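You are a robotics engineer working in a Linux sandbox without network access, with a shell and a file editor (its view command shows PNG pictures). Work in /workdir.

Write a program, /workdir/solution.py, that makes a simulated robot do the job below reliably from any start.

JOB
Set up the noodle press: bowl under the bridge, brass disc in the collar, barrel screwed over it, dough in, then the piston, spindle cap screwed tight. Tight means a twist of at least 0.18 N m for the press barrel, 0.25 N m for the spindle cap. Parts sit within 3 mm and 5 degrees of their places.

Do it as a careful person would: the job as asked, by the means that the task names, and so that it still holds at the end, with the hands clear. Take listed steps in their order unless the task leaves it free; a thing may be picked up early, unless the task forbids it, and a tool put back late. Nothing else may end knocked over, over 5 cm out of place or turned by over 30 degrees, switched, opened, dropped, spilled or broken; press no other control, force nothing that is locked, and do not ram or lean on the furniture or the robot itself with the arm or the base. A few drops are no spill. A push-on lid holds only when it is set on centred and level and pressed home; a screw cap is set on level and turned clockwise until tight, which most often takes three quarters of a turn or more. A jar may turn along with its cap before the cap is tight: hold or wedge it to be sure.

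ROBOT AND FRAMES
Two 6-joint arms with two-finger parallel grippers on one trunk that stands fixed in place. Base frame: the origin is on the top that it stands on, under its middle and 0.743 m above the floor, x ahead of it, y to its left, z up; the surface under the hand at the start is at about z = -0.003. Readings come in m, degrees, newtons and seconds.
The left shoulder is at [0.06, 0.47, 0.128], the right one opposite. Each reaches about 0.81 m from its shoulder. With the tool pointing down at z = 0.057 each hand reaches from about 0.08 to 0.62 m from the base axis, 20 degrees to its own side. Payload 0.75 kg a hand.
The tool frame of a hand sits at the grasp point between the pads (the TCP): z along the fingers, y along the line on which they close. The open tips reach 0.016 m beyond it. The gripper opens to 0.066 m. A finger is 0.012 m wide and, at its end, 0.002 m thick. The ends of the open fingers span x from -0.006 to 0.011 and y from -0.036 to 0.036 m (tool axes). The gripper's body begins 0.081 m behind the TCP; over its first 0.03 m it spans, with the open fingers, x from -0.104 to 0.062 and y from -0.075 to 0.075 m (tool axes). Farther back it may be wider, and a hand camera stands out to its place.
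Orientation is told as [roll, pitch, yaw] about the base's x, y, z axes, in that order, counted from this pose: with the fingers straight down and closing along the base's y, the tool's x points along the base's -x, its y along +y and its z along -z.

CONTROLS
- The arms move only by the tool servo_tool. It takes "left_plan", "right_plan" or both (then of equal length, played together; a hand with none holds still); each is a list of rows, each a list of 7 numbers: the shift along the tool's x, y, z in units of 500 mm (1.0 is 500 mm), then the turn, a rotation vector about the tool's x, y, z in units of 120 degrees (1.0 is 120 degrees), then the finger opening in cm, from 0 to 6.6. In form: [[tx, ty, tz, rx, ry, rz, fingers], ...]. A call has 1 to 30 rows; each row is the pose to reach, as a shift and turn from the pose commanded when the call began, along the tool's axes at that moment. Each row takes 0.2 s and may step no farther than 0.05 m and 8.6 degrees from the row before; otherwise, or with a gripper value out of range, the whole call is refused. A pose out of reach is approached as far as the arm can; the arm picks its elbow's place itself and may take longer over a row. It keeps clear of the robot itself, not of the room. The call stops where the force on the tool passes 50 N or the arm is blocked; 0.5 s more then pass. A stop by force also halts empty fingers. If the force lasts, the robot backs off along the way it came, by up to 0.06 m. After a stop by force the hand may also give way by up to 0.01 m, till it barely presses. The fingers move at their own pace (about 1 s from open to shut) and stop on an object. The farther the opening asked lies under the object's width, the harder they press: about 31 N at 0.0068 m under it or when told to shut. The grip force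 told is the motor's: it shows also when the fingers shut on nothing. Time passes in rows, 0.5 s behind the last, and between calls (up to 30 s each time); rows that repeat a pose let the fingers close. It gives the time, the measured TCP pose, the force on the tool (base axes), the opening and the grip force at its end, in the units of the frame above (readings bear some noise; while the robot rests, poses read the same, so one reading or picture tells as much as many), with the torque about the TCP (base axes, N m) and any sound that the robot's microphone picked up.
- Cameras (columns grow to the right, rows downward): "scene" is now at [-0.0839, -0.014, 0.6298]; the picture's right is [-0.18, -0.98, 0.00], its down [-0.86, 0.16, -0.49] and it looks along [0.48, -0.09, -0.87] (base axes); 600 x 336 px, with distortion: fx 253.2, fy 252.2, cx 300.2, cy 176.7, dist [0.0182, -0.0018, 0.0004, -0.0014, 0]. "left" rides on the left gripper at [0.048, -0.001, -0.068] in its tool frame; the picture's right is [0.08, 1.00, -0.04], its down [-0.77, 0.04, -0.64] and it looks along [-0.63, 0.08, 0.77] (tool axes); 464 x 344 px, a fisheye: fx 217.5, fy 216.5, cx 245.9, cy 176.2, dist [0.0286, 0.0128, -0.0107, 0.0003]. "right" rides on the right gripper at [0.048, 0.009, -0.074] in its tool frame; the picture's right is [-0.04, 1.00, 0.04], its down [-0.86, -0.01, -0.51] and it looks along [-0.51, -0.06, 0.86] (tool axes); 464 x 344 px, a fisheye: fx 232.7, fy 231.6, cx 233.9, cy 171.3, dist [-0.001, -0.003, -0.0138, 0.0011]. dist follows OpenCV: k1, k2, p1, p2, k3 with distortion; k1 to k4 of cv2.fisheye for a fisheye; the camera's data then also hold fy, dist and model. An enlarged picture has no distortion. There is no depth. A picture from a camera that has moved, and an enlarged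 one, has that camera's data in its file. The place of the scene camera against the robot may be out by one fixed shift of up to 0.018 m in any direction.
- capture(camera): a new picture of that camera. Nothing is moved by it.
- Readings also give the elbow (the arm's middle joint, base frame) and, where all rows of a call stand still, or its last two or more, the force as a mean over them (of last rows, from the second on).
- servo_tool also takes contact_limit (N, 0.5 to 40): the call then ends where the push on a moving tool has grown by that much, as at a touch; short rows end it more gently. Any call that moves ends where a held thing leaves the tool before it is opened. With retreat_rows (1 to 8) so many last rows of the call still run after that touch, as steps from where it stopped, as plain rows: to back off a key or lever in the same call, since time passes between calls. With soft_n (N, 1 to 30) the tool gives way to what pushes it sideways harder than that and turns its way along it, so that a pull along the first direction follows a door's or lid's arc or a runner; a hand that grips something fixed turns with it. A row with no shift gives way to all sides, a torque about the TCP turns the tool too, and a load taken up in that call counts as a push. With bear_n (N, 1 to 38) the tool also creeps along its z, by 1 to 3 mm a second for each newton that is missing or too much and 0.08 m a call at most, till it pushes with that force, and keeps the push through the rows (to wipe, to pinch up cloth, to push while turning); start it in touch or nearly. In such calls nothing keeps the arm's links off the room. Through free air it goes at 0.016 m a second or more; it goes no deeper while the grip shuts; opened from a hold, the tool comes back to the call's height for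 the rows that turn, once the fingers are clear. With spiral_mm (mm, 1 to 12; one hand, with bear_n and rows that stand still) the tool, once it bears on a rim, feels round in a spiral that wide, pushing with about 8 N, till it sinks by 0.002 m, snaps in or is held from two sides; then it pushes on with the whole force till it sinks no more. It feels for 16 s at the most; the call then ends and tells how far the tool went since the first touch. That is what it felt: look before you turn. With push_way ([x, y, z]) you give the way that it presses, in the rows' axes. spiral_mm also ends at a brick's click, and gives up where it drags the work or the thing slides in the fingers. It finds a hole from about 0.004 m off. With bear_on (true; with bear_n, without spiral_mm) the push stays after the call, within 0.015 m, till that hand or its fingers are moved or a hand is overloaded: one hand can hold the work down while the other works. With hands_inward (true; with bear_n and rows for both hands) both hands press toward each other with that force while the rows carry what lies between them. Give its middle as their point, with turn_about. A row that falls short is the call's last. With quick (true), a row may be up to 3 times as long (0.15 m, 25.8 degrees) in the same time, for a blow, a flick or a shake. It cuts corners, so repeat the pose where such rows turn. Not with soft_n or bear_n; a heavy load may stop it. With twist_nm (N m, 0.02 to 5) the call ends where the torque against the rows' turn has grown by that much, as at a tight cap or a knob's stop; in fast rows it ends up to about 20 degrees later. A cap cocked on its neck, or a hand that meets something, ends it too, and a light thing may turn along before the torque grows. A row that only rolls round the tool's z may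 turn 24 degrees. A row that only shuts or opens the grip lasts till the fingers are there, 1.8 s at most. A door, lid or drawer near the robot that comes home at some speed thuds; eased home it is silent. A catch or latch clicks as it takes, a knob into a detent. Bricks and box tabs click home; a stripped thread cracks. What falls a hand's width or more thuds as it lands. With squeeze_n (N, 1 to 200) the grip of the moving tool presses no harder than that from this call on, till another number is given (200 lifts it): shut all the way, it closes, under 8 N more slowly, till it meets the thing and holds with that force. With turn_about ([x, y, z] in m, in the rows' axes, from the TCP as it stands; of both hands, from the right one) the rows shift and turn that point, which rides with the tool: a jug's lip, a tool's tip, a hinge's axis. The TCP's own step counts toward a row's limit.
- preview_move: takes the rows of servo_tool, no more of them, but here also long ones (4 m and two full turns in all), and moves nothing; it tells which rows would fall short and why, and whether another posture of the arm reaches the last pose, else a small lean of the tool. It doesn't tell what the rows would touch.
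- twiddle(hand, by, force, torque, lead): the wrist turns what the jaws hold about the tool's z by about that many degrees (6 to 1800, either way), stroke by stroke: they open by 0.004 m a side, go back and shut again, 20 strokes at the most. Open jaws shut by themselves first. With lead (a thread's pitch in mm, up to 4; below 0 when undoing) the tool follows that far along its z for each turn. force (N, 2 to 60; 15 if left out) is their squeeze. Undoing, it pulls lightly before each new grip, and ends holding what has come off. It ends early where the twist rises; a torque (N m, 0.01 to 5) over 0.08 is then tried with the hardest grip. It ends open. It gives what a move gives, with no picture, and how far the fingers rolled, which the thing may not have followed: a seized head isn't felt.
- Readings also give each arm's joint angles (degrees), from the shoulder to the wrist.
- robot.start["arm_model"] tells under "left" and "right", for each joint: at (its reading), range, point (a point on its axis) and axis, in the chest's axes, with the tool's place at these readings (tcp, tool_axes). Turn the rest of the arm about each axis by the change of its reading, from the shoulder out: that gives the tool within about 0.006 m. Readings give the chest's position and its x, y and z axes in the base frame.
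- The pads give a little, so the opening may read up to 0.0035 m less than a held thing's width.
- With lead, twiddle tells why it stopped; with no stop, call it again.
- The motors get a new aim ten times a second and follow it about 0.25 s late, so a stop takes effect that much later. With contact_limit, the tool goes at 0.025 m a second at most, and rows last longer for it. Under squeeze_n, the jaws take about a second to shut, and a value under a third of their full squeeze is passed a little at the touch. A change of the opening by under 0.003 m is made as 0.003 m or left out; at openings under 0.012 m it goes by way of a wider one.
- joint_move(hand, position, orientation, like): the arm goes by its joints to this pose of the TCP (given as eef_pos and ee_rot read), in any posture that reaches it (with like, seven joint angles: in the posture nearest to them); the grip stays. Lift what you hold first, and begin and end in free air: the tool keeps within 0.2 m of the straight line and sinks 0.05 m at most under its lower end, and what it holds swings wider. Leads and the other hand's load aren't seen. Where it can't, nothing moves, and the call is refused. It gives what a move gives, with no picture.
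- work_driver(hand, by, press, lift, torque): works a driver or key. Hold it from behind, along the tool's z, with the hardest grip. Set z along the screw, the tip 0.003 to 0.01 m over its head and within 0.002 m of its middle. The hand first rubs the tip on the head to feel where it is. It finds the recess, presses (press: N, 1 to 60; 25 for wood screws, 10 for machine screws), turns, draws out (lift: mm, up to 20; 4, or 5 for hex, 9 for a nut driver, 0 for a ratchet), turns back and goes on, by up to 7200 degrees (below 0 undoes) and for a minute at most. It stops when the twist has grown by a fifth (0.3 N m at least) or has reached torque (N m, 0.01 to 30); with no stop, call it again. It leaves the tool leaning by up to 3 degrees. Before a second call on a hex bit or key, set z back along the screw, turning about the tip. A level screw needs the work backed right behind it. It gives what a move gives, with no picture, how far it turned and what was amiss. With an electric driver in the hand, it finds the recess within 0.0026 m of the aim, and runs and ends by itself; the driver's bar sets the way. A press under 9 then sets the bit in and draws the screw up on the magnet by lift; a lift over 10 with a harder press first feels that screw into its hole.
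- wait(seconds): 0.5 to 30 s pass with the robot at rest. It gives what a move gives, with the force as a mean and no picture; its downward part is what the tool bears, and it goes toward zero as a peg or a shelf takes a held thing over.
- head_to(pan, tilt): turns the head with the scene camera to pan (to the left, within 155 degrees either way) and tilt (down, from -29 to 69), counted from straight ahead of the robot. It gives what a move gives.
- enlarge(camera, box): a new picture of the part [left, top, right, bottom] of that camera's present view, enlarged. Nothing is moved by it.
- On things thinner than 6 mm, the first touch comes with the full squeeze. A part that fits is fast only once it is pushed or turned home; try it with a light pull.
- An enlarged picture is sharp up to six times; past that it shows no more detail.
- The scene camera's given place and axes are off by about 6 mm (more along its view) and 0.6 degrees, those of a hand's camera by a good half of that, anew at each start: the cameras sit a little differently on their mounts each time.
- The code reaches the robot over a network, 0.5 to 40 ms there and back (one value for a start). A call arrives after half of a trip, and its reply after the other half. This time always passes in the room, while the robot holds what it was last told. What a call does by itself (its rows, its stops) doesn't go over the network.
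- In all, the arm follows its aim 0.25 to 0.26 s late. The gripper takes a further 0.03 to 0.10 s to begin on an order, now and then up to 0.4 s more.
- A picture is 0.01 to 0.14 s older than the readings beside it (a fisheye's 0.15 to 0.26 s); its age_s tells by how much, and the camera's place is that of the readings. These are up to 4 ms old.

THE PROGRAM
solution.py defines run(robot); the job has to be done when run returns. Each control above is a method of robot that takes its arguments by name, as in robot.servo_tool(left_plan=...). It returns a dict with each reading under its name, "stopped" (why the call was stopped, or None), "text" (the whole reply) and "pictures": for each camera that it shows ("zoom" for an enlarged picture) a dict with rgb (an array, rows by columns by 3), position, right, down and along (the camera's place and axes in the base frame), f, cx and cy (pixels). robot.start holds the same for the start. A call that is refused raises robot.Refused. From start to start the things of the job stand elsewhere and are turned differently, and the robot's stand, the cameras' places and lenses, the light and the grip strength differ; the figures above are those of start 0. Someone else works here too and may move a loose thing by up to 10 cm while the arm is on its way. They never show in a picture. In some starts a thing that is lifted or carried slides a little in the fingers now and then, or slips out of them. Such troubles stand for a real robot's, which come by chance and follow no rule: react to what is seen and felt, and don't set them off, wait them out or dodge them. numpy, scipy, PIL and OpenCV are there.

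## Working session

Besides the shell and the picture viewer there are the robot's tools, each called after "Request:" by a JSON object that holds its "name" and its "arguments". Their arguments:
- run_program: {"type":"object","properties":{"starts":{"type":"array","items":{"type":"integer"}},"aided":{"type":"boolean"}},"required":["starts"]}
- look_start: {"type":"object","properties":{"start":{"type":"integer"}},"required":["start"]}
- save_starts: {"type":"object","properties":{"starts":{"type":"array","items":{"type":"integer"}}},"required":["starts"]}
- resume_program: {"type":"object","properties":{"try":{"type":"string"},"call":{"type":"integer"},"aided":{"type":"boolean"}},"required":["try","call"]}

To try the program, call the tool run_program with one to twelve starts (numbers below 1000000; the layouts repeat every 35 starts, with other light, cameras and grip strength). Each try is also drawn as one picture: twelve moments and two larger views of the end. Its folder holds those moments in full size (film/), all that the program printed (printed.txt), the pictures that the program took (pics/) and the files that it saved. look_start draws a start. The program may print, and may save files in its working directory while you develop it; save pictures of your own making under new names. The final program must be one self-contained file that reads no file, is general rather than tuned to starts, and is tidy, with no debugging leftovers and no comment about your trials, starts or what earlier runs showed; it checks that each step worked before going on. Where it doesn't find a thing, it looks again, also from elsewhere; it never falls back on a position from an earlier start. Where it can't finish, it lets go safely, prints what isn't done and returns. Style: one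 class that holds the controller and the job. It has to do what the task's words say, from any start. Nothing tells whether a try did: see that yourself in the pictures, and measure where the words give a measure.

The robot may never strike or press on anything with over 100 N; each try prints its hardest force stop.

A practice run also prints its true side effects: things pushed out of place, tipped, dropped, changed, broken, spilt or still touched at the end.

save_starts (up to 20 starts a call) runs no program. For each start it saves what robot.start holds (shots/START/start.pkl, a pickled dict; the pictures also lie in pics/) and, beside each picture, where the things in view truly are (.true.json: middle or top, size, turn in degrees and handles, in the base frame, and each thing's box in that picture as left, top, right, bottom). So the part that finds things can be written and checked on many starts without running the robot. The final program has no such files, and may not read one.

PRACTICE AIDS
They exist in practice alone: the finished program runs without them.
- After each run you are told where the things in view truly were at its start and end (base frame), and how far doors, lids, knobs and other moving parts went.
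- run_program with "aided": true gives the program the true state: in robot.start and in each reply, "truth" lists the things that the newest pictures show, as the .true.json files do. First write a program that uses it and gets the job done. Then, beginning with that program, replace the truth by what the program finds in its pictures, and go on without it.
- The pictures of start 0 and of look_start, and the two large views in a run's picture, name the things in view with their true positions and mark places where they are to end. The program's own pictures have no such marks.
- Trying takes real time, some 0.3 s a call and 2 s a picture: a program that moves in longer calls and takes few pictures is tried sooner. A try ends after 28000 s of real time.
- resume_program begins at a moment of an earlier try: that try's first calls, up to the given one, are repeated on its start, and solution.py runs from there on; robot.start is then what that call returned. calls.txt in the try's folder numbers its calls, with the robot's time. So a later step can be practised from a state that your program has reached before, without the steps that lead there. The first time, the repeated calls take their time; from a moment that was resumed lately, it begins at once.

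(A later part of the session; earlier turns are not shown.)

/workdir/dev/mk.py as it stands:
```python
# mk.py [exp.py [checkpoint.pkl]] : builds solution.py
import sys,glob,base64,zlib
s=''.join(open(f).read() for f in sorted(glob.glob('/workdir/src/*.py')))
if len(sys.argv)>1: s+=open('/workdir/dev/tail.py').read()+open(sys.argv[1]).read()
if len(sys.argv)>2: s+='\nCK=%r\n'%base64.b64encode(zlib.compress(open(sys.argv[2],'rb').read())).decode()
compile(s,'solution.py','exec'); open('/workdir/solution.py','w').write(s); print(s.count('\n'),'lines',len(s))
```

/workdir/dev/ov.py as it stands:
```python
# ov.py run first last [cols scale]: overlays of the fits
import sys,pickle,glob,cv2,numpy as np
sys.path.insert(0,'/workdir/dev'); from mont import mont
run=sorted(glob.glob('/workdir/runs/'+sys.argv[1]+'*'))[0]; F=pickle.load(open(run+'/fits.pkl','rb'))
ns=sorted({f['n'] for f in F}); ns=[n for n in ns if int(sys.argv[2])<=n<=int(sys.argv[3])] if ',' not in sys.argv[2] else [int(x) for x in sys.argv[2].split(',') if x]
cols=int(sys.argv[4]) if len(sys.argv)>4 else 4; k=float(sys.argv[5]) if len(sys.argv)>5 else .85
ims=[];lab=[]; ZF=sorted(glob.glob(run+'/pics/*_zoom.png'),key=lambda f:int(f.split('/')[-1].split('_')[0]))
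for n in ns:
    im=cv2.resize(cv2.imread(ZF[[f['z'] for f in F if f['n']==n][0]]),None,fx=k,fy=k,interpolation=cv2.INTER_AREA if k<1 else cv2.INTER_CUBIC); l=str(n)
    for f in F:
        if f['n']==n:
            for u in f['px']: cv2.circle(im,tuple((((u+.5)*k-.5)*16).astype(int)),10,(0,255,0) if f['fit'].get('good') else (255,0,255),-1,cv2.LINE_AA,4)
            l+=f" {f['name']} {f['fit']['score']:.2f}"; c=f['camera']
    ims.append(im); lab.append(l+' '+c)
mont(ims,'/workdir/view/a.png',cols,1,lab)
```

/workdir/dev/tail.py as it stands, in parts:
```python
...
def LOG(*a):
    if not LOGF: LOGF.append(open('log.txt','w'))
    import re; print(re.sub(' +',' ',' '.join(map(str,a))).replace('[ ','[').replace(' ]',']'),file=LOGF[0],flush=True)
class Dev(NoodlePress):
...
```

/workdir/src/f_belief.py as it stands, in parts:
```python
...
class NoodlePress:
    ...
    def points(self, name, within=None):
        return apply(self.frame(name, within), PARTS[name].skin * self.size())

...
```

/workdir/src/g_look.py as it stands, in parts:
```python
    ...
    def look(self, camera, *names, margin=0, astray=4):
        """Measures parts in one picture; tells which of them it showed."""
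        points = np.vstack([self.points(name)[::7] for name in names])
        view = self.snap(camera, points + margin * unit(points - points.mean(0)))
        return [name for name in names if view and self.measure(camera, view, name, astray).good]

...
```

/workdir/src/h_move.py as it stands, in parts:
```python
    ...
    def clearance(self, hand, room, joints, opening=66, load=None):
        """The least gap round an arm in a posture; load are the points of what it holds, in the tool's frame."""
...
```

```bash
cd /workdir && cat dev/sm.sh dev/lg.sh; ls runs | tail -30; grep -n "^==" runs/029_start22/log.txt | cut -c1-200
```

```text
# sm.sh RUN : short story of a try
for r in runs/$1*; do echo "## $r"; grep -E "SETBACK|REFUSED|False|wind|None\)|heard|Error|end \[" $r/log.txt | grep -v "stroke [0-9.]* False\|= route\|screwing" | sed 's/stopped in row//; s/; the commanded.*//' | cut -c1-${2:-150} | awk '/ wind / && !/max([2-9][0-9]|1[5-9]|[0-9][0-9][0-9])/ {next} {print}' | head -${3:-22}; done
# lg.sh run first last [grep]
awk -v a=$2 -v b=$3 '{n=($1 ~ /^[0-9]+$/)?$1:$2; if(n+0>=a && n+0<=b) print}' /workdir/runs/$1/log.txt | grep -E "${4:-.}" | cut -c1-${5:-150}
027_start13
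027_start15
027_start35
027_start6
027_start8
027_start9
028_start12
028_start14
028_start18
028_start20
028_start23
028_start29
028_start3
028_start5
028_start6
028_start7
028_start8
028_start9
029_start10
029_start11
029_start16
029_start17
029_start19
029_start2
029_start21
029_start22
029_start24
029_start25
029_start34
029_start39
3:== 4 t7.5 real5 cpu0 top9.7 size1.000 checkpoint bowl
23:== 29 t68.2 real256 cpu36 top8.2 size0.989 checkpoint bowl
42:== 47 t97.9 real306 cpu41 top7.3 size0.987 checkpoint bowl
90:== 85 t153.8 real407 cpu53 top6.5 size0.988 checkpoint bridge
115:== 106 t175.8 SETBACK stopped in row 4 (right hand): the held thing left the tool insert carry travel move send expect
120:== 110 t185.3 real460 cpu58 top6.5 size0.989 checkpoint bridge
174:== 159 t255.2 real597 cpu74 top5.7 size0.990 checkpoint disc
244:== 208 t325.6 real731 cpu89 top5.7 size0.991 checkpoint barrel
273:== 234 t382.4 SETBACK the barrel is not seen over the press insert expect
284:== 242 t406.4 real863 cpu99 top5.7 size0.991 checkpoint barrel
334:== 287 t465.8 real952 cpu112 top6.0 size0.990 checkpoint barrel
383:== 451 t662.5 real1351 cpu119 top5.8 size0.991 checkpoint dough
432:== 489 t728.6 real1443 cpu128 top5.7 size0.991 checkpoint piston
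476:== 522 t781.8 real1518 cpu136 top5.8 size0.991 checkpoint cap
519:== 556 t841.5 real1600 cpu144 top6.0 size0.990 checkpoint cap
584:== 760 t1094.7 real2111 cpu158 top5.8 size0.991 end []
```

```bash
cd /workdir && sh dev/lg.sh 029_start22 47 112 . 170; echo; sh dev/lg.sh 029_start22 208 245 . 170
```

```text
 47 move right n42 t97.9 [311. -326. 61.] miss [1.9 4.1 -7.2 0.4 1.4 0.6] F [-3. -1. -3.] w 66.1
== 47 t97.9 real306 cpu41 top7.3 size0.987 checkpoint bowl
 48 look scene stand sc 0.75 sh 1.00 odd 0 [0. 0. 0. -0. 0. -0.1] err [-1.7 -3.4 1.9] tilt 0.0/0
 49 look scene bowl sc 0.62 sh 1.00 odd 0 [-0. -0. -0.1 0. -0. 0.] err [-4.8 -2.8 2.6] tilt 0.4/0
 50 look scene bridge sc 0.68 sh 1.00 odd 0 [0.3 -0.2 1.4 0. 0. -0.] err [-5.6 -4.2 1.8] tilt 0.3/0
 51 look scene disc sc 0.73 sh 1.00 odd 0 [0. -0. 0.1 0. -0. 0.] err [-6.7 -5.3 2.3] tilt 0.6/0
 52 look scene barrel sc 0.81 sh 1.00 odd 0 [-0. -0.1 0.5 0. 0.1 0.] err [-2. -4.6 2.3] tilt 92.0/93
 53 look scene dough sc 0.84 sh 1.00 odd 0 [-0.4 0.1 -1.4 0. 0. -0.] err [-5.5 -3.9 2.8] tilt 0.2/0
 54 look scene piston sc 0.81 sh 1.00 odd 0 [0.3 0.2 -1.1 0. -0.1 0.] err [-1.1 -6.4 3.1] tilt 0.3/0
 55 look scene cap sc 0.66 sh 1.00 odd 0 [0. 0.1 -0.2 -0.2 -0.9 0.1] err [-0.2 -5.4 2.8] tilt 104.2/103
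 56 look scene steel disc sc 0.58 sh 1.00 odd 0 [0. 0.2 -0.8 -0. -0. 0.] 
 57 move left n26 t108.8 [-153. -536. -152.] miss [-1.2 1. -8.5 1.5 -0.9 -0.2] F [-4. 11. -1.] w 66.1
 58 look left bowl sc 0.65 sh 0.88 odd 1 [-1.3 0.6 1.1 0.2 0.1 -0.] err [-4.6 -3.7 1.9] tilt 0.4/0
 59 move left n1 t110.6 [1. -10. -14.] miss [6.5 1.9 -0.3 0.1 -0.3 0.4] F [-3. 10. -0.] w 16.3
 60 look left bowl sc 0.61 sh 0.79 odd 2 [0.5 -1.2 0.4 0.1 0. -0.] err [-4.9 -3.3 1.5] tilt 0.4/0
 61 move left n7 t113.1 [-8. -4. -10.] miss [-0.4 -1.3 1. -0.2 0.2 0.2] F [-1. 8. 0.] w 16.3
 62 move left n7 t115.2 [0. 1. -1.] miss [-0.6 -1. -0.3 0.3 -0.1 -0.2] F [-3. 11. -0.] w 16.3
 62 settled in 2 [-0.6 -0.9 -0.3 0.3 -0.1 -0.2]
 63 move left n6 t117.2 [-1. -5. -21.] miss [1.3 -0.2 0.9 -0.3 0. -0.1] F [0. -1. 3.] w 16.3
 64 grip left 0.0 -> 1.9 31.9
 65 move left n5 t120.3 [0. -0. 40.] miss [-1.1 3.2 -7.6 0.8 0.2 -0.1] F [-0. -1. -6.] w 1.9
 66 look left bowl sc 0.57 sh 0.65 odd 3 [-0.5 1.6 0.9 0.7 -0.9 -3.7] err [-4.9 -3.8 1.1] tilt 2.2/3
 67 move left n14 t124.8 [16. 214. 17.] miss [-2.6 -0.6 3.6 -1. 0.1 -0.2] F [1. -0. 3.] w 1.9
 68 look left bowl sc 0.61 sh 0.66 odd 0 [-0. -0.6 0.6 0.1 0.1 0.1] err [-1.5 -4.2 1.4] tilt 0.8/1
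 69 move right n17 t129.8 [-50. 433. -157.] miss [2.1 0. -2.6 -1.1 -0.3 -0.] F [-6. -5. 2.] w 66.1
 70 look right stand sc 0.66 sh 0.79 odd 3 [0.6 -1.4 0.6 -0.4 0.5 0.] err [-2.6 -3.5 1.6] tilt 0.1/0
 70 look right bowl sc 0.76 sh 0.92 odd 5 [-0.2 1.3 -1.1 0.1 0.9 0.6] err [-1.9 -4.3 0.5] tilt 0.7/1
 71 move left n3 t131.9 [2. 1. -23.] miss [2.2 -0.3 1.2 0.2 -0.1 -0.1] F [1. -1. 2.] w 1.9
 72 look left stand sc 0.93 sh 0.31 odd 4 [0.1 1.1 0.6 0.4 0.1 -0.3] err [-2.5 -3.6 1.4] tilt 0.1/0
 72 look left bowl sc 0.58 sh 0.66 odd 1 [-0.3 0.1 0.3 -0.6 -0. 0.1] err [-2.4 -4. 0.1] tilt 0.4/1
 73 look right stand sc 0.58 sh 0.64 odd 4 [0.1 -1.1 0.7 -0.1 0. -0.1] err [-2.6 -3.6 1.3] tilt 0.2/0
 73 look right bowl sc 0.75 sh 0.76 odd 3 [0. 1.1 -1.6 0.1 0.3 0.2] err [-2.4 -3.9 0.2] tilt 0.3/1
 74 move left n7 t135.6 [-1. -0. -6.] miss [1.2 -0.3 -1.6 -0.1 -0.4 -0.1] F [1. -1. 2.] w 1.9
 75 move left n7 t137.8 [-1. 0. 2.] miss [0.5 -0.3 -0.3 0.2 0.1 0.2] F [-0. 0. 0.] w 1.9
 75 settled in 2 [0.5 -0.4 -0.3 0.2 0.1 0.2]
 76 move left n5 t139.5 [-0. 0. -11.] miss [0.5 0. 1.8 -0.3 0.4 -0.2] F [1. -2. 5.] w 1.9
 77 look right stand sc 0.57 sh 0.56 odd 1 [0.1 -0.7 0.7 -0. 0. 0.1] err [-2.7 -3.6 1.2] tilt 0.2/0
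 77 look right bowl sc 0.72 sh 0.67 odd 1 [-0.1 0.7 -1.6 0.6 0.1 0.1] err [-2.1 -3.9 1.] tilt 0.7/1
= 77 seated bowl True [0.6 0.2 0.5] 0.7
 78 grip left 11.0 -> 11.0 0.1
 79 move left n5 t144.3 [8. 9. 43.] miss [-0.8 2.7 2. -0.1 0.2 -0.1] F [-0. -0. -5.] w 11.0
 80 look right stand sc 0.59 sh 0.57 odd 0 [-0. -0.4 0.6 -0. 0. 0.] err [-2.8 -3.6 1.2] tilt 0.2/0
 81 look right bowl sc 0.62 sh 0.73 odd 1 [-0.6 1.2 -2.1 -0. 0.4 -0.4] err [-1.4 -5. 1.1] tilt 0.5/0
 82 look left stand sc 0.92 sh 0.30 odd 1 [-0.1 0.7 -0.5 0.2 0. -0.2] err [-2.7 -3.7 1.4] tilt 0.2/0
 83 look left bowl sc 0.64 sh 0.79 odd 4 [0.3 -1.4 -1.3 -0.2 0.1 0.4] err [-2.4 -3.7 0.6] tilt 0.6/0
= 83 seated bowl True [-0. 0.1 -0.1] 0.4
 84 move right n17 t150.0 [45. -438. 166.] miss [-0.4 -5.6 -2.6 1.4 -0.2 -0.1] F [6. 1. 2.] w 66.1
 85 move left n15 t153.8 [132. 330. 152.] miss [-1.5 1. -3.7 -1. 0.3 0.1] F [-0. 0. -5.] w 66.1
== 85 t153.8 real407 cpu53 top6.5 size0.988 checkpoint bridge
 86 look scene stand sc 0.80 sh 0.62 odd 0 [-0. -0.2 0. 0.1 0.1 -0.2] err [-2.5 -3.6 1.5] tilt 0.1/0
 87 look scene bridge sc 0.69 sh 1.00 odd 0 [0.2 -0.1 0.9 -0. 0. 0.] err [-6.8 -5.2 1.] tilt 0.3/0
 88 look scene disc sc 0.73 sh 1.00 odd 0 [0. -0. 0.2 0. 0. -0.] err [-7.9 -6.5 1.5] tilt 0.7/0
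 89 look scene barrel sc 0.82 sh 1.00 odd 0 [-0.1 -0.1 0.7 0. 0. 0.] err [-2.7 -4.9 1.7] tilt 92.0/93
 90 look scene dough sc 0.84 sh 1.00 odd 0 [-0.4 0.1 -1.3 -0. -0. 0.] err [-6.8 -4.8 2.] tilt 0.1/0
 91 look scene piston sc 0.82 sh 1.00 odd 0 [0.3 0.2 -1. 0.1 0.1 -0.] err [-1.2 -6.7 2.3] tilt 0.2/0
 92 look scene cap sc 0.66 sh 1.00 odd 0 [0. 0. -0.2 -0.1 -0.7 0.1] err [-0.5 -5.4 2.] tilt 104.2/103
 93 look scene steel disc sc 0.58 sh 1.00 odd 0 [-0. -0.1 0.1 0.1 0. -0.] 
 94 move right n20 t161.7 [35. 238. -180.] miss [-1.6 0.2 -3.1 -0.9 0.4 0.2] F [0. -0. 2.] w 66.1
 95 look right bridge sc 0.77 sh 0.88 odd 1 [-1.5 0.9 -0.8 -0.3 -0.1 -0.7] err [-6.6 -5.2 1.3] tilt 0.1/0
 96 look right disc sc 0.80 sh 1.00 odd 2 [-0.4 -0.6 -0.5 0.1 -0.6 -0.7] err [-7.5 -6.8 1.3] tilt 0.2/0
 97 look right dough BAD 0.00 sh 0.00 odd 0 [0. 0. 0. 0. 0. 0.] err [-6.6 -5. 1.8] tilt 0.1/0
 98 move right n1 t163.7 [1. 5. -18.] miss [2.5 1.6 1.2 0.1 -0.1 -0.2] F [1. -0. 2.] w 66.1
 99 look right bridge sc 0.75 sh 0.88 odd 0 [-0.1 -0.4 -0. -0.1 -0.1 0.1] err [-6.7 -5.3 1.2] tilt 0.1/0
 100 move right n7 t166.2 [-3. 1. -11.] miss [-0.2 -2.1 -1.5 0.3 -0.4 0.1] F [1. -1. 4.] w 66.1
 101 move right n7 t168.4 [0. 2. 1.] miss [-0.1 -0.3 0.4 -0. 0. -0.4] F [2. 0. 3.] w 66.1
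 101 settled in 2 [-0.1 -0.3 0.4 -0. 0. -0.4]
 102 move right n6 t170.3 [-2. 6. -22.] miss [-2.5 0.2 -2.1 -0.6 0.7 0.2] F [-0. -0. 3.] w 66.1
 103 grip right 0.0 -> 55.5 31.6
 104 move right n5 t173.4 [-0. 1. 40.] miss [-0.9 -0.8 -1.7 0. -0.1 0.2] F [0. 1. -8.] w 55.5
 105 look right bridge sc 0.69 sh 0.87 odd 1 [1.2 -0.2 0.2 0.1 -0.3 -0.2] err [-6.6 -5.3 2.3] tilt 0.5/0
TEXT 106 ['stopped in row 4 (right hand): the held thing left the tool; the commanded pose is now the measured one']
 106 move right n15 t175.8 [-228. 281. 85.] miss [216.3 -197.1 -42.1 1. -5.9 2.3] F [-2. -2. -1.] w 0.0
== 106 t175.8 SETBACK stopped in row 4 (right hand): the held thing left the tool insert carry travel move send expect
 107 grip right 0.0 -> 0.0 22.1
 108 grip right 63.0 -> 62.3 0.1
 109 move right n5 t180.7 [1. -12. 43.] miss [-1.1 1.5 -2.9 -0.2 0.2 0.2] F [1. 1. -5.] w 62.3
 110 move right n19 t185.3 [-17. -319. 116.] miss [-3.2 -2.4 0.2 1.2 -0.3 -0.2] F [6. 1. 2.] w 65.4
== 110 t185.3 real460 cpu58 top6.5 size0.989 checkpoint bridge
 111 look scene stand sc 0.80 sh 0.62 odd 0 [0. -0. -0.1 0.1 0. -0.] err [-2.5 -3.6 1.4] tilt 0.1/0
 112 look scene disc sc 0.73 sh 1.00 odd 0 [0. -0. 0.1 -0.2 -0. 0.] err [-7.5 -6.8 1.3] tilt 0.3/0

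 208 move right n25 t325.6 [203. -520. 113.] miss [1.5 -4.5 -4.9 1.7 0.4 0.] F [7. 0. 2.] w 65.7
== 208 t325.6 real731 cpu89 top5.7 size0.991 checkpoint barrel
 209 look scene stand sc 0.82 sh 0.25 odd 0 [-0.1 -0.2 0.3 0.2 -0.2 -0.] err [-1.7 -3.6 0.9] tilt 0.3/0
 210 look scene barrel sc 0.82 sh 1.00 odd 0 [0. -0.1 0.4 0. 0.1 -0.] err [-1.7 -5. 1.] tilt 92.1/93
 211 look scene dough sc 0.85 sh 1.00 odd 0 [-0.3 0.1 -0.9 0. -0. 0.] err [-5.9 -5.8 1.1] tilt 0.1/0
 212 look scene piston sc 0.82 sh 1.00 odd 0 [0.3 0.1 -0.8 -0. -0.1 0.] err [0.3 -6.3 1.5] tilt 0.2/0
 213 look scene cap sc 0.65 sh 1.00 odd 0 [0.2 0. -0.3 -0.1 -0.2 0.1] err [0.5 -4.9 1.3] tilt 104.2/103
 214 look scene steel disc sc 0.57 sh 1.00 odd 0 [0.1 0.1 -0.3 -0. -0. 0.] 
 215 move left n18 t333.8 [-57. -277. -173.] miss [5.7 1.2 -2.2 0.6 -0.6 0.] F [2. -0. 3.] w 66.1
 216 look left barrel sc 0.69 sh 1.00 odd 1 [0.5 0.4 1.1 -0.5 -0.1 0.1] err [-1.3 -5.1 0.4] tilt 92.6/93
 217 move left n2 t335.4 [-5. -15. -17.] miss [-0.6 -0.5 1.2 0.4 0. 0.] F [1. 0. 3.] w 66.1
 218 look left barrel sc 0.79 sh 1.00 odd 0 [-0.2 0.2 0.4 0.1 -0.1 0.] err [-1.2 -5.4 0.5] tilt 92.5/93
 219 move left n7 t337.9 [1. -6. -9.] miss [-0.9 0.4 -0.6 -0.2 0.4 0.1] F [-2. 3. 2.] w 66.1
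 219 settled in 1 [-1. 0.4 -0.6 -0.2 0.4 0.1]
 220 move left n6 t339.8 [1. -13. -17.] miss [-0.5 0.9 0.2 -0.1 -0.3 -0.2] F [-4. 4. 2.] w 66.1
 221 grip left 0.0 -> 48.3 31.3
 222 move left n5 t343.1 [-0. 0. 40.] miss [0.8 0.7 -1.8 0.3 0. 0.] F [0. 0. -7.] w 48.3
 223 look left barrel sc 0.76 sh 1.00 odd 1 [-0.4 1. 0.9 -0.2 0.1 0.1] err [-1.2 -5.7 0.2] tilt 92.4/92
 224 move left n23 t349.2 [-117. -61. 113.] miss [0. -0.1 -1.5 0.4 -0.6 -0.1] F [-4. 5. -3.] w 48.6
 225 look left barrel BAD 0.18 sh 1.00 odd 11 [-2.3 -1.4 3.8 1.9 -1.2 0.6] err [32.8 13.9 -5.4] tilt 1.0/81
 227 move right n57 t363.4 [-270. 367. -86.] miss [-0.2 2.1 -8.5 -1.5 -1. 0.1] F [-1. 3. -2.] w 65.7
 228 look right bridge sc 0.70 sh 0.72 odd 1 [-0. -1. -1.3 0.2 0.4 -0.3] err [-1.3 -3.5 0.8] tilt 0.4/0
 228 look right barrel BAD 0.34 sh 0.93 odd 3 [2. 0.5 -1.8 0. 1.6 0.9] err [32.8 13.7 -5.3] tilt 1.0/81
 231 move right n59 t378.6 [137. -6. 11.] miss [-1.3 -0.3 2.6 0.9 1.3 0.1] F [-3. -4. 1.] w 65.7
 232 look right bridge sc 0.69 sh 0.69 odd 1 [1.3 0.8 0. 0.1 -0.1 0.7] err [-1.2 -3.6 0.9] tilt 0.4/0
 232 look right barrel BAD 0.35 sh 0.95 odd 15 [-7.7 -6.4 1.5 -4.5 0.4 -12.1] err [32.8 13.7 -5.3] tilt 1.0/81
 233 move right n10 t382.4 [-61. 34. 60.] miss [0.4 -0.6 0.3 -0. -0.6 -0.2] F [0. 1. -2.] w 65.7
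 234 look right bridge sc 0.71 sh 0.66 odd 6 [-3.2 1.7 2.6 -0.9 -0.5 -0.7] err [-0.9 -3.7 0.8] tilt 0.3/0
 234 look right barrel BAD 0.19 sh 0.95 odd 6 [0.1 1.7 -0.3 0.5 2.5 0.8] err [32.9 13.8 -5.2] tilt 1.0/81
== 234 t382.4 SETBACK the barrel is not seen over the press insert expect
 235 grip left 0.0 -> 48.6 31.3
= 235 seated barrel False [0. 0.6 43.1] 0.7
 236 move left n4 t386.2 [-0. 0. 30.] miss [0.5 -0.9 1. 0.1 0.1 0.4] F [-1. -1. -8.] w 48.6
 237 move right n18 t390.5 [194. -394. 24.] miss [-1.8 0.5 0.3 1. 0.3 -0.1] F [1. -0. -3.] w 65.7
 238 move left n23 t396.0 [115. 61. -141.] miss [-1.9 -12. 20. -3.3 -0.4 -0.1] F [-0. -4. 14.] w 48.6
TEXT 239 ['stopped in row 11 (left hand): the force on the tool passed its limit at 50 N (the readings are from after the stop); the commanded pose is now the measured on
 239 move left n16 t398.7 [2. 12. -60.] miss [3.5 -19.4 57.9 -5.4 -1.3 1.6] F [-1. -1. 1.] w 48.3
 240 grip left 57.6 -> 57.4 0.3
 241 move left n5 t401.8 [-2. 30. 34.] miss [-0.4 0.9 0.2 -0.2 -0.3 -0.3] F [5. -5. -2.] w 57.4
 242 move left n19 t406.4 [56. 302. 132.] miss [-0.3 0.4 -1.1 -0.4 0.6 0.2] F [-0. 0. -4.] w 66.1
== 242 t406.4 real863 cpu99 top5.7 size0.991 checkpoint barrel
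 243 look scene stand sc 0.82 sh 0.25 odd 0 [-0. -0.1 0. 0.2 -0.1 -0.] err [-1.6 -3.5 0.8] tilt 0.4/0
 244 look scene barrel BAD 0.09 sh 1.00 odd 8 [-5.1 3.2 0.3 -0.4 -0.7 2.5] err [19.7 1.9 43.3] tilt 98.2/0
 245 look scene dough sc 0.84 sh 1.00 odd 0 [-0.2 0.1 -0.9 0. 0. -0.] err [-5.8 -5.7 1.1] tilt 0.1/0
```

```bash
cd /workdir && ls runs/029_start22; cat > dev/tt.py <<'E'
# true positions over time of named parts, from fits
import sys,pickle,numpy as np
from types import SimpleNamespace
F=pickle.load(open(f'/workdir/runs/{sys.argv[1]}/fits.pkl','rb'))
for f in F:
    if f['name'] in sys.argv[2:] and f['truth']: t=f['truth']; print(f['n'],f['name'],np.round(np.array(t['centre'])*1000,1),t['yaw'],t['tilt'])
E
python3 dev/tt.py 029_start22 bowl stand
```

```text
calls.txt
ck_110_bridge.pkl
ck_159_disc.pkl
ck_208_barrel.pkl
ck_242_barrel.pkl
ck_287_barrel.pkl
ck_29_bowl.pkl
ck_451_dough.pkl
ck_47_bowl.pkl
ck_489_piston.pkl
ck_4_bowl.pkl
ck_522_cap.pkl
ck_556_cap.pkl
ck_85_bridge.pkl
film
film.png
fits.pkl
log.txt
moves.pkl
pics
printed.txt
solution.py
11 stand [163.  74.  50.] -74.0 0
13 bowl [ 169. -159.   26.] 8.0 0
22 stand [163.  74.  50.] -74.0 0
25 stand [163.  74.  50.] -74.0 0
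28 stand [163.  74.  50.] -74.0 0
30 stand [163.  74.  50.] -74.0 0
31 bowl [ 169. -159.   26.] 8.0 0
41 stand [163.  74.  50.] -74.0 0
43 stand [163.  74.  50.] -74.0 0
45 stand [163.  74.  50.] -74.0 0
48 stand [163.  74.  50.] -74.0 0
49 bowl [ 169. -159.   26.] 8.0 0
58 bowl [ 169. -159.   26.] 8.0 0
60 bowl [ 169. -159.   26.] 8.0 0
66 bowl [ 170. -155.   59.] 11.0 3
68 bowl [160.  74.  77.] -22.0 1
70 stand [163.  74.  50.] -74.0 0
70 bowl [160.  74.  77.] -22.0 1
72 stand [163.  74.  50.] -74.0 0
72 bowl [164.  75.  55.] -22.0 1
73 stand [163.  74.  50.] -74.0 0
73 bowl [164.  75.  55.] -22.0 1
77 stand [163.  74.  50.] -74.0 0
77 bowl [163.  74.  40.] -22.0 1
80 stand [163.  74.  50.] -74.0 0
81 bowl [163.  74.  40.] -21.0 0
82 stand [163.  74.  50.] -74.0 0
83 bowl [163.  74.  40.] -21.0 0
86 stand [163.  74.  50.] -74.0 0
111 stand [163.  74.  50.] -74.0 0
142 stand [163.  74.  50.] -74.0 0
144 stand [163.  74.  50.] -74.0 0
145 stand [163.  74.  50.] -74.0 0
151 stand [163.  74.  50.] -74.0 0
154 stand [163.  74.  50.] -74.0 0
156 stand [163.  74.  50.] -74.0 0
160 stand [163.  74.  50.] -74.0 0
209 stand [163.  74.  50.] -74.0 0
243 stand [163.  74.  50.] -74.0 0
258 stand [163.  74.  50.] -74.0 0
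288 stand [163.  74.  50.] -74.0 0
452 stand [163.  75.  50.] -74.0 0
490 stand [163.  75.  50.] -74.0 0
523 stand [163.  75.  50.] -74.0 0
557 stand [163.  75.  50.] -74.0 0
```

```bash
cd /workdir && python3 dev/ov.py 029_start22 223,225,228,232,234, 0 3 0.6; grep -n "SETBACK" runs/029_start17/log.txt | cut -c1-200
```

```text
109:== 103 t174.7 SETBACK stopped in row 6 (right hand): the held thing left the tool pick reach move send expect
221:== 197 t313.0 SETBACK the barrel is not where it was pick grasp sight
257:== 232 t372.9 SETBACK the barrel is not seen over the press insert expect
```

View /workdir/view/a.png

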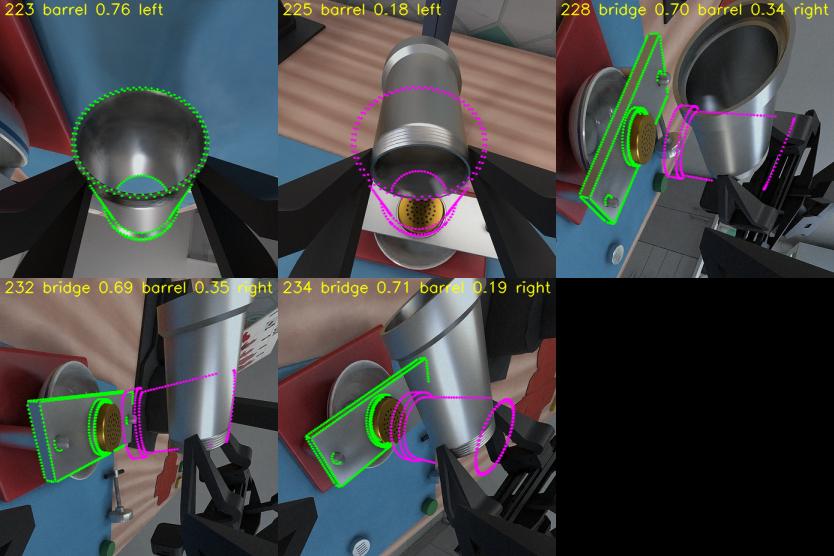

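```bash
cd /workdir && grep -E "^ *22[2-5]" runs/029_start22/calls.txt | cut -c1-400; sh dev/lg.sh 029_start17 205 232 . 170 | grep -v "look scene"
```

```text
222 343.1 s servo_tool
223 343.2 s enlarge
224 349.2 s servo_tool
225 349.3 s enlarge
= 212 seek scene [('barrel', [362.0, 165.0, 37.0], 93)]
 213 move right n21 t332.0 [36. 517. -189.] miss [-1.4 -1.3 -11.2 -1.4 0.3 0.] F [-6. -6. 2.] w 66.0
 214 look right barrel sc 0.76 sh 1.00 odd 0 [0. -0.1 0.1 0.3 0. -0.1] err [-2.1 -0.8 -0.1] tilt 92.7/93
 215 look right steel disc BAD 0.12 sh 1.00 odd 20 [6. 2.2 2.7 0.5 0.4 0.8] err [19.6 2.7 -26.] tilt 0.5/0
 216 move right n1 t333.7 [-3. 19. -3.] miss [2. -0.7 -0. 0.1 -0. 0.3] F [-6. -6. 2.] w 66.0
 217 look right barrel sc 0.73 sh 1.00 odd 1 [-0.7 -0.3 0.2 0. -0.1 -0.] err [-1.7 -0.6 -0.4] tilt 92.6/93
 218 move right n7 t336.2 [-3. 8. -7.] miss [3. -0.8 -1.4 0. 0. -0.4] F [-6. -8. 1.] w 66.0
 219 move right n7 t338.4 [-3. 1. 1.] miss [-0.5 0.2 0.7 -0.1 -0. 0.3] F [-4. -6. 1.] w 66.0
 219 settled in 2 [-0.6 0.2 0.8 -0.1 -0. 0.3]
 220 move right n6 t340.3 [-4. 16. -15.] miss [0.8 -0.3 1.1 -0.1 -0.2 -0.2] F [-6. -8. 2.] w 66.0
 221 grip right 0.0 -> 50.0 32.8
 222 move right n5 t343.6 [1. -0. 40.] miss [-1.6 -1.8 -12.9 -0.9 0.4 0.3] F [2. 3. -7.] w 50.0
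 223 look right barrel sc 0.82 sh 1.00 odd 0 [-0.6 -0.1 0.3 0. -0.1 0.] err [-1.9 -1.1 -0.9] tilt 91.7/92
 224 move right n29 t350.8 [-161. -75. 137.] miss [-2.7 -0.5 4.7 0.6 -0.7 -0.3] F [0. 10. -2.] w 52.7
 225 look right barrel BAD 0.18 sh 1.00 odd 3 [0.3 0.5 0.3 -1.4 0.8 -0.6] err [-28.2 -14.4 -5.9] tilt 0.4/77
 226 move left n19 t356.6 [-85. -311. -100.] miss [0.9 0.7 -4.5 0.8 0.3 -0.1] F [1. 0. 3.] w 66.0
 227 look left bridge sc 0.70 sh 0.70 odd 2 [-0.9 -0.2 -0.7 -0.7 0.4 0.3] err [-1.1 -0.5 0.5] tilt 0.4/0
 227 look left barrel BAD 0.13 sh 0.91 odd 7 [0.9 6.1 -2.2 -5.4 4.3 4.5] err [-28.2 -14.5 -5.9] tilt 0.3/77
 228 move left n16 t361.5 [42. 53. 13.] miss [-2.3 0.9 -0.8 -0. -0.2 -0.1] F [-5. 0. 1.] w 66.0
 229 look left bridge sc 0.66 sh 0.71 odd 3 [0.7 0.6 1. 0.5 -0.4 0.5] err [-1.3 -0.3 0.4] tilt 0.3/0
 229 look left barrel BAD 0.16 sh 0.62 odd 3 [0. 2.2 -1.3 -2.7 0.9 -1.4] err [-28.3 -14.5 -5.9] tilt 0.3/77
 231 move left n40 t372.9 [-135. -66. 2.] miss [2.8 -0.2 -1.7 0.6 -0.7 0.1] F [-2. 6. 0.] w 66.0
 232 look left bridge sc 0.66 sh 0.71 odd 0 [1. -0.1 -0.1 0.1 0.3 0.3] err [-1.3 -0.3 0.3] tilt 0.3/0
 232 look left barrel BAD 0.16 sh 0.91 odd 22 [4.9 0.5 3.6 -0.5 -1.6 -3.] err [-28.3 -14.6 -5.9] tilt 0.3/77
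== 232 t372.9 SETBACK the barrel is not seen over the press insert expect
```

```bash
cd /workdir && cat > dev/x_piv.py <<'E'
_mv=Dev.move
def mv(s,hand,path,touching=False):
    if s.arms[hand].load=='barrel' and len(path)>15:
        room=s.room(hand); load=s.points('barrel',hand)[::9]
        LOG('gaps',[round(s.clearance(hand,room,j,50,load)) for j in path])
        for i in range(0,len(path),3):
            _mv(s,hand,path[i:i+3]); s.look(hand,'barrel',margin=10)
        raise KeyError
    _mv(s,hand,path,touching)
Dev.move=mv
E
python3 dev/mk.py dev/x_piv.py runs/029_start22/ck_208_barrel.pkl
```

```text
1549 lines 192257
```

Request:
{"name": "resume_program", "arguments": {"try": "029_start22", "call": 208, "aided": true}}

```text
start 22: the program ran to its end; ended at 407 s after 67 calls; force stops 0; side effects: np barrel is still touched; picture: runs/030_start22/film.png
truly, at the start (base frame, m): noodle press stand middle [0.163, 0.074, 0.05], turned -74.0 degrees; blue-rimmed bowl middle [0.169, -0.159, 0.026], turned 8.0 degrees; press bridge middle [0.383, -0.201, 0.014], turned -72.0 degrees; brass noodle disc middle [0.475, -0.209, 0.012], turned 46.0 degrees; rice dough roll middle [0.3, -0.204, 0.026], turned -88.0 degrees; green piston middle [0.392, 0.26, 0.016], turned 147.0 degrees; press barrel middle [0.288, 0.125, 0.031], turned -156.0 degrees; spindle cap middle [0.266, 0.272, 0.024], turned -84.0 degrees; slotted steel disc middle [0.38, 0.038, 0.012], turned 97.0 degrees; blue board middle [0.293, -0.055, 0.0], turned 97.0 degrees
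truly, at the end (base frame, m): noodle press stand middle [0.163, 0.074, 0.05], turned -74.0 degrees; blue-rimmed bowl middle [0.163, 0.074, 0.04], turned -21.0 degrees; press bridge middle [0.163, 0.075, 0.081], turned -74.0 degrees; brass noodle disc middle [0.164, 0.075, 0.091], turned 92.0 degrees; rice dough roll middle [0.3, -0.204, 0.026], turned -88.0 degrees; green piston middle [0.392, 0.26, 0.016], turned 147.0 degrees; press barrel middle [0.163, 0.075, 0.172], turned 50.0 degrees; spindle cap middle [0.266, 0.272, 0.024], turned -84.0 degrees; blue board middle [0.293, -0.055, 0.0], turned 97.0 degrees; slotted steel disc middle [0.38, 0.038, 0.012], turned 97.0 degrees
truly, parts that move: red gift box left inner wall turns from 90 (shut) to 0 (open) degrees: -0 at the start, -0 to -0 on the way, -0 at the end; red gift box left wall top turns from 90 (shut) to 0 (open) degrees: -0 at the start, -0 to -0 on the way, -0 at the end; red gift box left outer wall turns from 90 (shut) to 0 (open) degrees: -0 at the start, -0 to -0 on the way, -0 at the end; red gift box left front ear turns from 90 (shut) to 0 (open) degrees: -0 at the start, -0 to -0 on the way, -0 at the end
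Setback: stopped in row 4 (left hand): the held thing left the tool; the commanded pose is now the measured one
                ~^^
  File "solution.py", line 1389, in advance
    self.insert(hold.hand)
    ~~~~~~~~~~~^^^^^^^^^^^
  File "solution.py", line 1210, in insert
    self.carry(hand, self.seat(name, facts.drop), facts.entry - facts.drop + 30)
    ~~~~~~~~~~^^^^^^^^^^^^^^^^^^^^^^^^^^^^^^^^^^^^^^^^^^^^^^^^^^^^^^^^^^^^^^^^^^
  File "solution.py", line 1157, in carry
    self.travel(hand, joints)
    ~~~~~~~~~~~^^^^^^^^^^^^^^
  File "solution.py", line 976, in travel
    return self.move(hand, path)
           ~~~~~~~~~^^^^^^^^^^^^
  File "solution.py", line 1545, in mv
    raise KeyError
KeyError
```

```bash
cd /workdir && sh dev/lg.sh 030_start22 220 300 . 170 | grep -v "look scene"; grep gaps runs/030_start22/log.txt
```

```text
 220 move left n7 t339.8 [1. -1. 1.] miss [0.1 -0.5 -0.1 0.2 -0.6 -0.] F [-3. 4. 1.] w 66.1
 220 settled in 2 [0.2 -0.5 -0.1 0.2 -0.6 -0.]
 221 move left n6 t341.8 [0. -12. -18.] miss [0.1 0.7 0.5 -0.1 0.3 -0.1] F [-4. 4. 2.] w 66.1
 222 grip left 0.0 -> 48.3 32.0
 223 move left n5 t345.1 [-0. 0. 40.] miss [-1.2 0.5 -1. 0.1 -0.2 -0.1] F [-0. -1. -7.] w 48.3
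 224 look left barrel sc 0.75 sh 1.00 odd 0 [0.1 0.7 0.6 0.1 -0.4 0.1] err [-0.8 -5.3 0.9] tilt 92.5/93
TEXT 225 ['stopped in row 4 (left hand): the held thing left the tool; the commanded pose is now the measured one']
 225 move left n3 t347.4 [-12. -24. 32.] miss [-1. -1.1 3.7 -0.5 -0.3 -0.3] F [-1. -0. 1.] w 0.0
== 225 t347.4 SETBACK stopped in row 4 (left hand): the held thing left the tool insert carry travel mv move send expect
 226 grip left 0.0 -> 0.0 23.4
 227 grip left 57.7 -> 57.4 0.2
 228 move left n5 t352.3 [3. 29. 35.] miss [0.4 -0.5 -1.6 0.3 0.1 -0.2] F [-1. -1. -5.] w 57.4
 229 move left n15 t356.1 [66. 308. 115.] miss [-0.7 0.5 -1.5 -1.3 0.2 0.2] F [0. -0. -4.] w 66.1
== 229 t356.1 real34 cpu6 top5.6 size0.991 checkpoint barrel
= 241 seek scene [('barrel', [279.0, 111.0, 33.0], 92)]
 242 move left n26 t374.8 [-85. -246. -180.] miss [1.4 2.3 -3.7 0.9 -0.3 -0.4] F [2. -0. 2.] w 66.1
 243 look left barrel sc 0.76 sh 0.99 odd 1 [1.3 -0.8 -1.3 0.6 -0. 0.6] err [-0.9 -4.6 0.4] tilt 92.4/93
 244 look left stand sc 0.75 sh 0.29 odd 4 [2.3 -0.6 1. 0.1 0.8 0.2] err [-1.6 -3.6 0.4] tilt 0.2/0
 245 look left cap sc 0.76 sh 0.56 odd 3 [-0.5 0.1 -0.4 -0.7 0.1 -0.9] err [0.8 -4.9 0.9] tilt 104.2/103
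 246 move left n2 t377.2 [-1. -16. -15.] miss [-0.3 1.2 1.8 -0.1 0. 0.4] F [3. -1. 3.] w 66.1
 247 look left barrel sc 0.77 sh 1.00 odd 0 [0.1 -0.4 -0.2 0.2 0. -0.1] err [-0.3 -4.6 0.] tilt 92.5/93
 248 move left n7 t379.7 [1. -7. -10.] miss [-2.1 0.9 -2.5 0.3 0.5 0.] F [-3. 4. 1.] w 66.1
 249 move left n7 t381.9 [2. -1. 2.] miss [0. 0.5 -1.1 0. 0.3 -0.3] F [-4. 4. 1.] w 66.1
 249 settled in 2 [-0. 0.5 -1.1 0. 0.3 -0.3]
 250 move left n6 t383.8 [1. -13. -17.] miss [-0.1 0.5 -0.3 0.3 -0.3 0.1] F [-4. 4. 2.] w 66.1
 251 grip left 0.0 -> 48.6 31.9
 252 move left n5 t387.1 [-0. 0. 40.] miss [-0.1 0.6 -0.5 -0. -0.2 -0.2] F [-0. -0. -8.] w 48.6
 253 look left barrel sc 0.76 sh 0.93 odd 0 [-0. -0.2 -0.4 0.2 0. 0.] err [-0.3 -5.2 -0.2] tilt 92.8/93
 254 move left n3 t389.3 [13. -12. 54.] miss [0.1 2.9 0.7 0.2 0.2 0.5] F [-0. -1. -7.] w 48.3
 255 look left barrel sc 0.77 sh 0.94 odd 30 [-0.4 -0.2 1.8 -3. 0.1 -0.4] err [-0.7 -5.6 0.5] tilt 93.1/93
 256 move left n3 t391.1 [13. -3. 56.] miss [-1.3 0.1 -1.3 -0.1 -0. -0.3] F [-0. 0. -7.] w 48.3
 257 look left barrel sc 0.81 sh 0.95 odd 0 [0. 0. 0.1 -0.3 -0.2 0.1] err [-1.2 -5.2 0.] tilt 92.6/92
 258 move left n3 t392.9 [15. 11. 62.] miss [0.2 -1.3 -0.4 -0.3 0.1 0.3] F [0. 0. -5.] w 48.3
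 259 look left barrel sc 0.83 sh 0.95 odd 0 [-0. -0. 0.1 -0.1 0. -0.] err [-0.7 -5.8 0.7] tilt 88.7/89
 260 move left n3 t394.6 [-8. 1. 0.] miss [0.8 0. -2.5 0.9 0. -0.2] F [-3. 4. -7.] w 48.3
 261 look left barrel sc 0.81 sh 0.94 odd 0 [-0. -0. 0.1 -0.1 0. -0.1] err [-0.8 -5.4 0.6] tilt 75.9/76
 262 move left n3 t396.3 [-4. -1. 11.] miss [1.4 0. -3.5 0.1 0.4 0.3] F [-2. 6. -6.] w 48.3
 263 look left barrel sc 0.81 sh 0.94 odd 0 [-0. -0. 0.1 -0.1 -0. 0.] err [-1.2 -5.4 0.5] tilt 64.8/65
 264 move left n3 t398.1 [-11. -10. -7.] miss [1.4 -3.1 -0.7 0. -0.2 -0.1] F [1. -1. 0.] w 48.3
 265 look left barrel sc 0.78 sh 0.94 odd 0 [0. 0. -0. -0. -0. 0.1] err [-1.1 -5.6 0.2] tilt 52.7/53
 266 move left n3 t399.8 [-18. -11. -18.] miss [-0.2 0.3 1.6 -0.1 0.3 0.] F [1. 0. 1.] w 48.3
 267 look left barrel sc 0.78 sh 0.95 odd 0 [0. -0. 0. 0. -0. 0.] err [-1.2 -4.6 0.] tilt 41.1/41
 268 move left n3 t401.6 [-19. -17. -15.] miss [-2.3 -0.4 0.4 0.2 -0.4 0.1] F [1. -0. 1.] w 48.3
 269 look left barrel sc 0.80 sh 0.95 odd 0 [0. -0.1 0.1 0.1 -0. 0.] err [-1.6 -5.3 -0.1] tilt 28.7/29
 270 move left n3 t403.3 [-21. -18. -10.] miss [2.2 -0. 0.7 -0.2 0.1 0.3] F [2. -2. 1.] w 48.3
 271 look left barrel sc 0.79 sh 0.94 odd 0 [-0. -0. 0. -0. 0. -0.1] err [-2.1 -4.6 0.4] tilt 17.6/18
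 272 move left n3 t405.1 [-32. -21. -7.] miss [-0.8 0.2 -1.1 0.2 -0.3 -0.1] F [0. -2. 1.] w 48.3
 273 look left barrel sc 0.75 sh 0.95 odd 1 [-0. -0.2 0.1 0.1 -0. -0.] err [-1.3 -3.9 -0.4] tilt 5.9/6
 274 move left n2 t406.6 [-23. -14. -2.] miss [-0.1 0.4 -0.4 -0.1 0.2 -0.] F [1. -1. 1.] w 48.3
 275 look left barrel sc 0.77 sh 0.94 odd 0 [-0. 0.1 -0. -0.1 0. -0.] err [-1.9 -3.3 -0.7] tilt 3.1/3
== 275 t406.6 real114 cpu25 top5.4 size0.991 end ['barrel', 'dough', 'piston', 'cap']
gaps [45, 45, 43, 45, 47, 46, 51, 56, 62, 71, 75, 80, 80, 79, 78, 67, 57, 48, 42, 37, 34, 31, 28, 27]
gaps [45, 54, 66, 79, 78, 78, 78, 78, 78, 78, 78, 78, 78, 78, 78, 78, 78, 78, 78, 78, 78, 78, 73, 66, 59, 52, 46, 41, 36, 32, 29, 21]
```

```bash
cd /workdir; grep -n "SETBACK" runs/029_start10/log.txt runs/029_start16/log.txt | cut -c1-200 | head -8; n=$(grep "SETBACK" runs/029_start10/log.txt | grep force | head -1 | awk '{print $2}'); sh dev/lg.sh 029_start10 $((n-10)) $((n+18)) . 190
```

```text
runs/029_start10/log.txt:65:== 66 t115.9 SETBACK stopped in row 6 (right hand): the held thing left the tool insert carry travel move send expect
runs/029_start10/log.txt:233:== 206 t315.2 SETBACK stopped in row 5 (right hand): the force on the tool passed its limit at 50 N (the reading insert carry travel move send expect
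runs/029_start16/log.txt:153:== 142 t216.2 SETBACK the disc is not where it was pick grasp sight
runs/029_start16/log.txt:221:== 208 t306.4 SETBACK the fingers have met something pick grasp approach expect
runs/029_start16/log.txt:447:== 538 t771.9 SETBACK the cap is not seen over the press insert expect
runs/029_start16/log.txt:475:== 578 t840.8 SETBACK the cap is not where it was pick grasp sight
runs/029_start16/log.txt:486:== 592 t859.8 SETBACK the cap is not where it was pick grasp sight
runs/029_start16/log.txt:504:== 632 t913.0 SETBACK the cap is not found survey expect
 196 look scene steel disc sc 0.57 sh 1.00 odd 0 [0. -0. 0.1 0.1 -0.1 0.] 
 197 move right n21 t304.1 [66. 516. -185.] miss [1.5 -0.9 -12.1 -1.2 0.3 -0.2] F [-8. -7. 2.] w 65.5
 198 look right barrel sc 0.76 sh 1.00 odd 2 [-2.6 -0.7 1. -0.1 -0.2 -0.1] err [1.2 1.3 0.6] tilt 92.6/93
 199 move right n1 t305.4 [-6. 18. -4.] miss [0.9 -1.1 0.7 -0.3 0.1 0.2] F [-8. -9. 2.] w 65.5
 200 look right barrel sc 0.75 sh 1.00 odd 1 [0.5 -0.6 0.2 0.2 0.1 0.] err [0.9 1.3 0.5] tilt 92.5/93
 201 move right n7 t308.0 [-4. 8. -7.] miss [0.6 0.3 -0.1 0.5 -0.3 -0.4] F [-6. -9. 0.] w 65.5
 201 settled in 1 [0.7 0.3 -0.1 0.5 -0.3 -0.4]
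 202 move right n6 t309.9 [-6. 15. -14.] miss [-1.9 -0.6 -0.7 -0.2 0.3 0.6] F [-8. -10. 3.] w 65.5
 203 grip right 0.0 -> 48.1 32.7
 204 move right n5 t313.2 [0. -0. 40.] miss [-2.3 -2.6 -16.3 -1.6 0.7 0.1] F [2. 3. -8.] w 47.9
 205 look right barrel sc 0.81 sh 1.00 odd 1 [0.5 -4. 0.6 2.8 -0.2 -0.4] err [1.5 1.6 0.4] tilt 88.4/88
TEXT 206 ['stopped in row 5 (right hand): the force on the tool passed its limit at 50 N (the readings are from after the stop); the commanded pose is now the measured one']
 206 move right n23 t315.2 [-132. -162. 128.] miss [107. 147. -147.3 57.7 57.3 -49.8] F [-3. -5. -2.] w 47.9
== 206 t315.2 SETBACK stopped in row 5 (right hand): the force on the tool passed its limit at 50 N (the reading insert carry travel move send expect
 207 grip right 0.0 -> 47.9 32.2
= 207 seated barrel False [-190.2 -111.9 -60.6] 78.6
 208 move right n4 t317.9 [0. -0. 30.] miss [-2.1 -1.1 -17.5 -0.9 1.2 -0.5] F [3. 4. -8.] w 47.9
 209 move right n3 t319.2 [27. 20. 24.] miss [4.1 -0.9 10.5 0.5 -0.5 -0.4] F [-7. -9. -2.] w 47.9
 210 move right n13 t322.6 [-4. 1. -50.] miss [2.1 4. 8.2 1.3 -0.6 -0.1] F [1. 1. 3.] w 47.9
 211 grip right 57.1 -> 56.9 0.0
 212 move right n5 t326.1 [12. -32. 29.] miss [-0.5 4. 3.9 0.9 -0.1 0.3] F [8. 10. -2.] w 56.9
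 213 move right n21 t331.1 [-63. -529. 181.] miss [-6.4 -5.2 -1. 1.8 -0.7 -0.2] F [4. -0. 1.] w 65.9
== 213 t331.1 real731 cpu84 top6.9 size0.981 checkpoint barrel
 214 look scene stand sc 0.82 sh 0.34 odd 1 [0.2 -0. 3.8 -0.1 -0. 0.] err [2.9 0.9 0.] tilt 0.1/0
 215 look scene barrel sc 0.84 sh 1.00 odd 8 [-0. -2.5 5.8 -0.7 0.9 5.] err [-2.4 0.4 4.5] tilt 92.7/93
 216 look scene dough sc 0.83 sh 1.00 odd 0 [0.2 0. -0.5 0. 0. -0.] err [0.8 0.3 1.] tilt 0.1/0
 217 look scene piston sc 0.82 sh 0.95 odd 0 [-0. 0. -0.1 0. -0. 0.] err [1.6 1.4 0.4] tilt 0.2/0
 218 look scene cap sc 0.68 sh 1.00 odd 0 [0.2 0. -0.5 -0.1 -0. -0.] err [1. 1.3 0.] tilt 103.8/103
 219 look scene steel disc sc 0.56 sh 1.00 odd 0 [-0. 0. -0. -0. 0. -0.] 
 220 move left n18 t339.1 [34. -372. -179.] miss [-0.7 2.2 -4.5 1.1 0. -0.3] F [-4. 9. -0.] w 65.7
 221 look left barrel sc 0.80 sh 0.95 odd 4 [2.4 -1.7 2.7 -0.2 0.7 0.1] err [0.3 1.5 1.2] tilt 92.6/93
 222 move left n2 t340.6 [8. 11. -15.] miss [2.1 0.4 -5.5 0.5 0.6 0.2] F [7. -12. -2.] w 65.7
 223 look left barrel sc 0.77 sh 0.88 odd 0 [-0.3 -0.1 0.4 -0.1 0. -0.] err [0.2 1.5 1.] tilt 92.6/93
 224 move left n7 t343.0 [-0. 5. -3.] miss [-1. -1.6 -0.6 0. -0.4 0.] F [6. -14. -2.] w 65.7
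```

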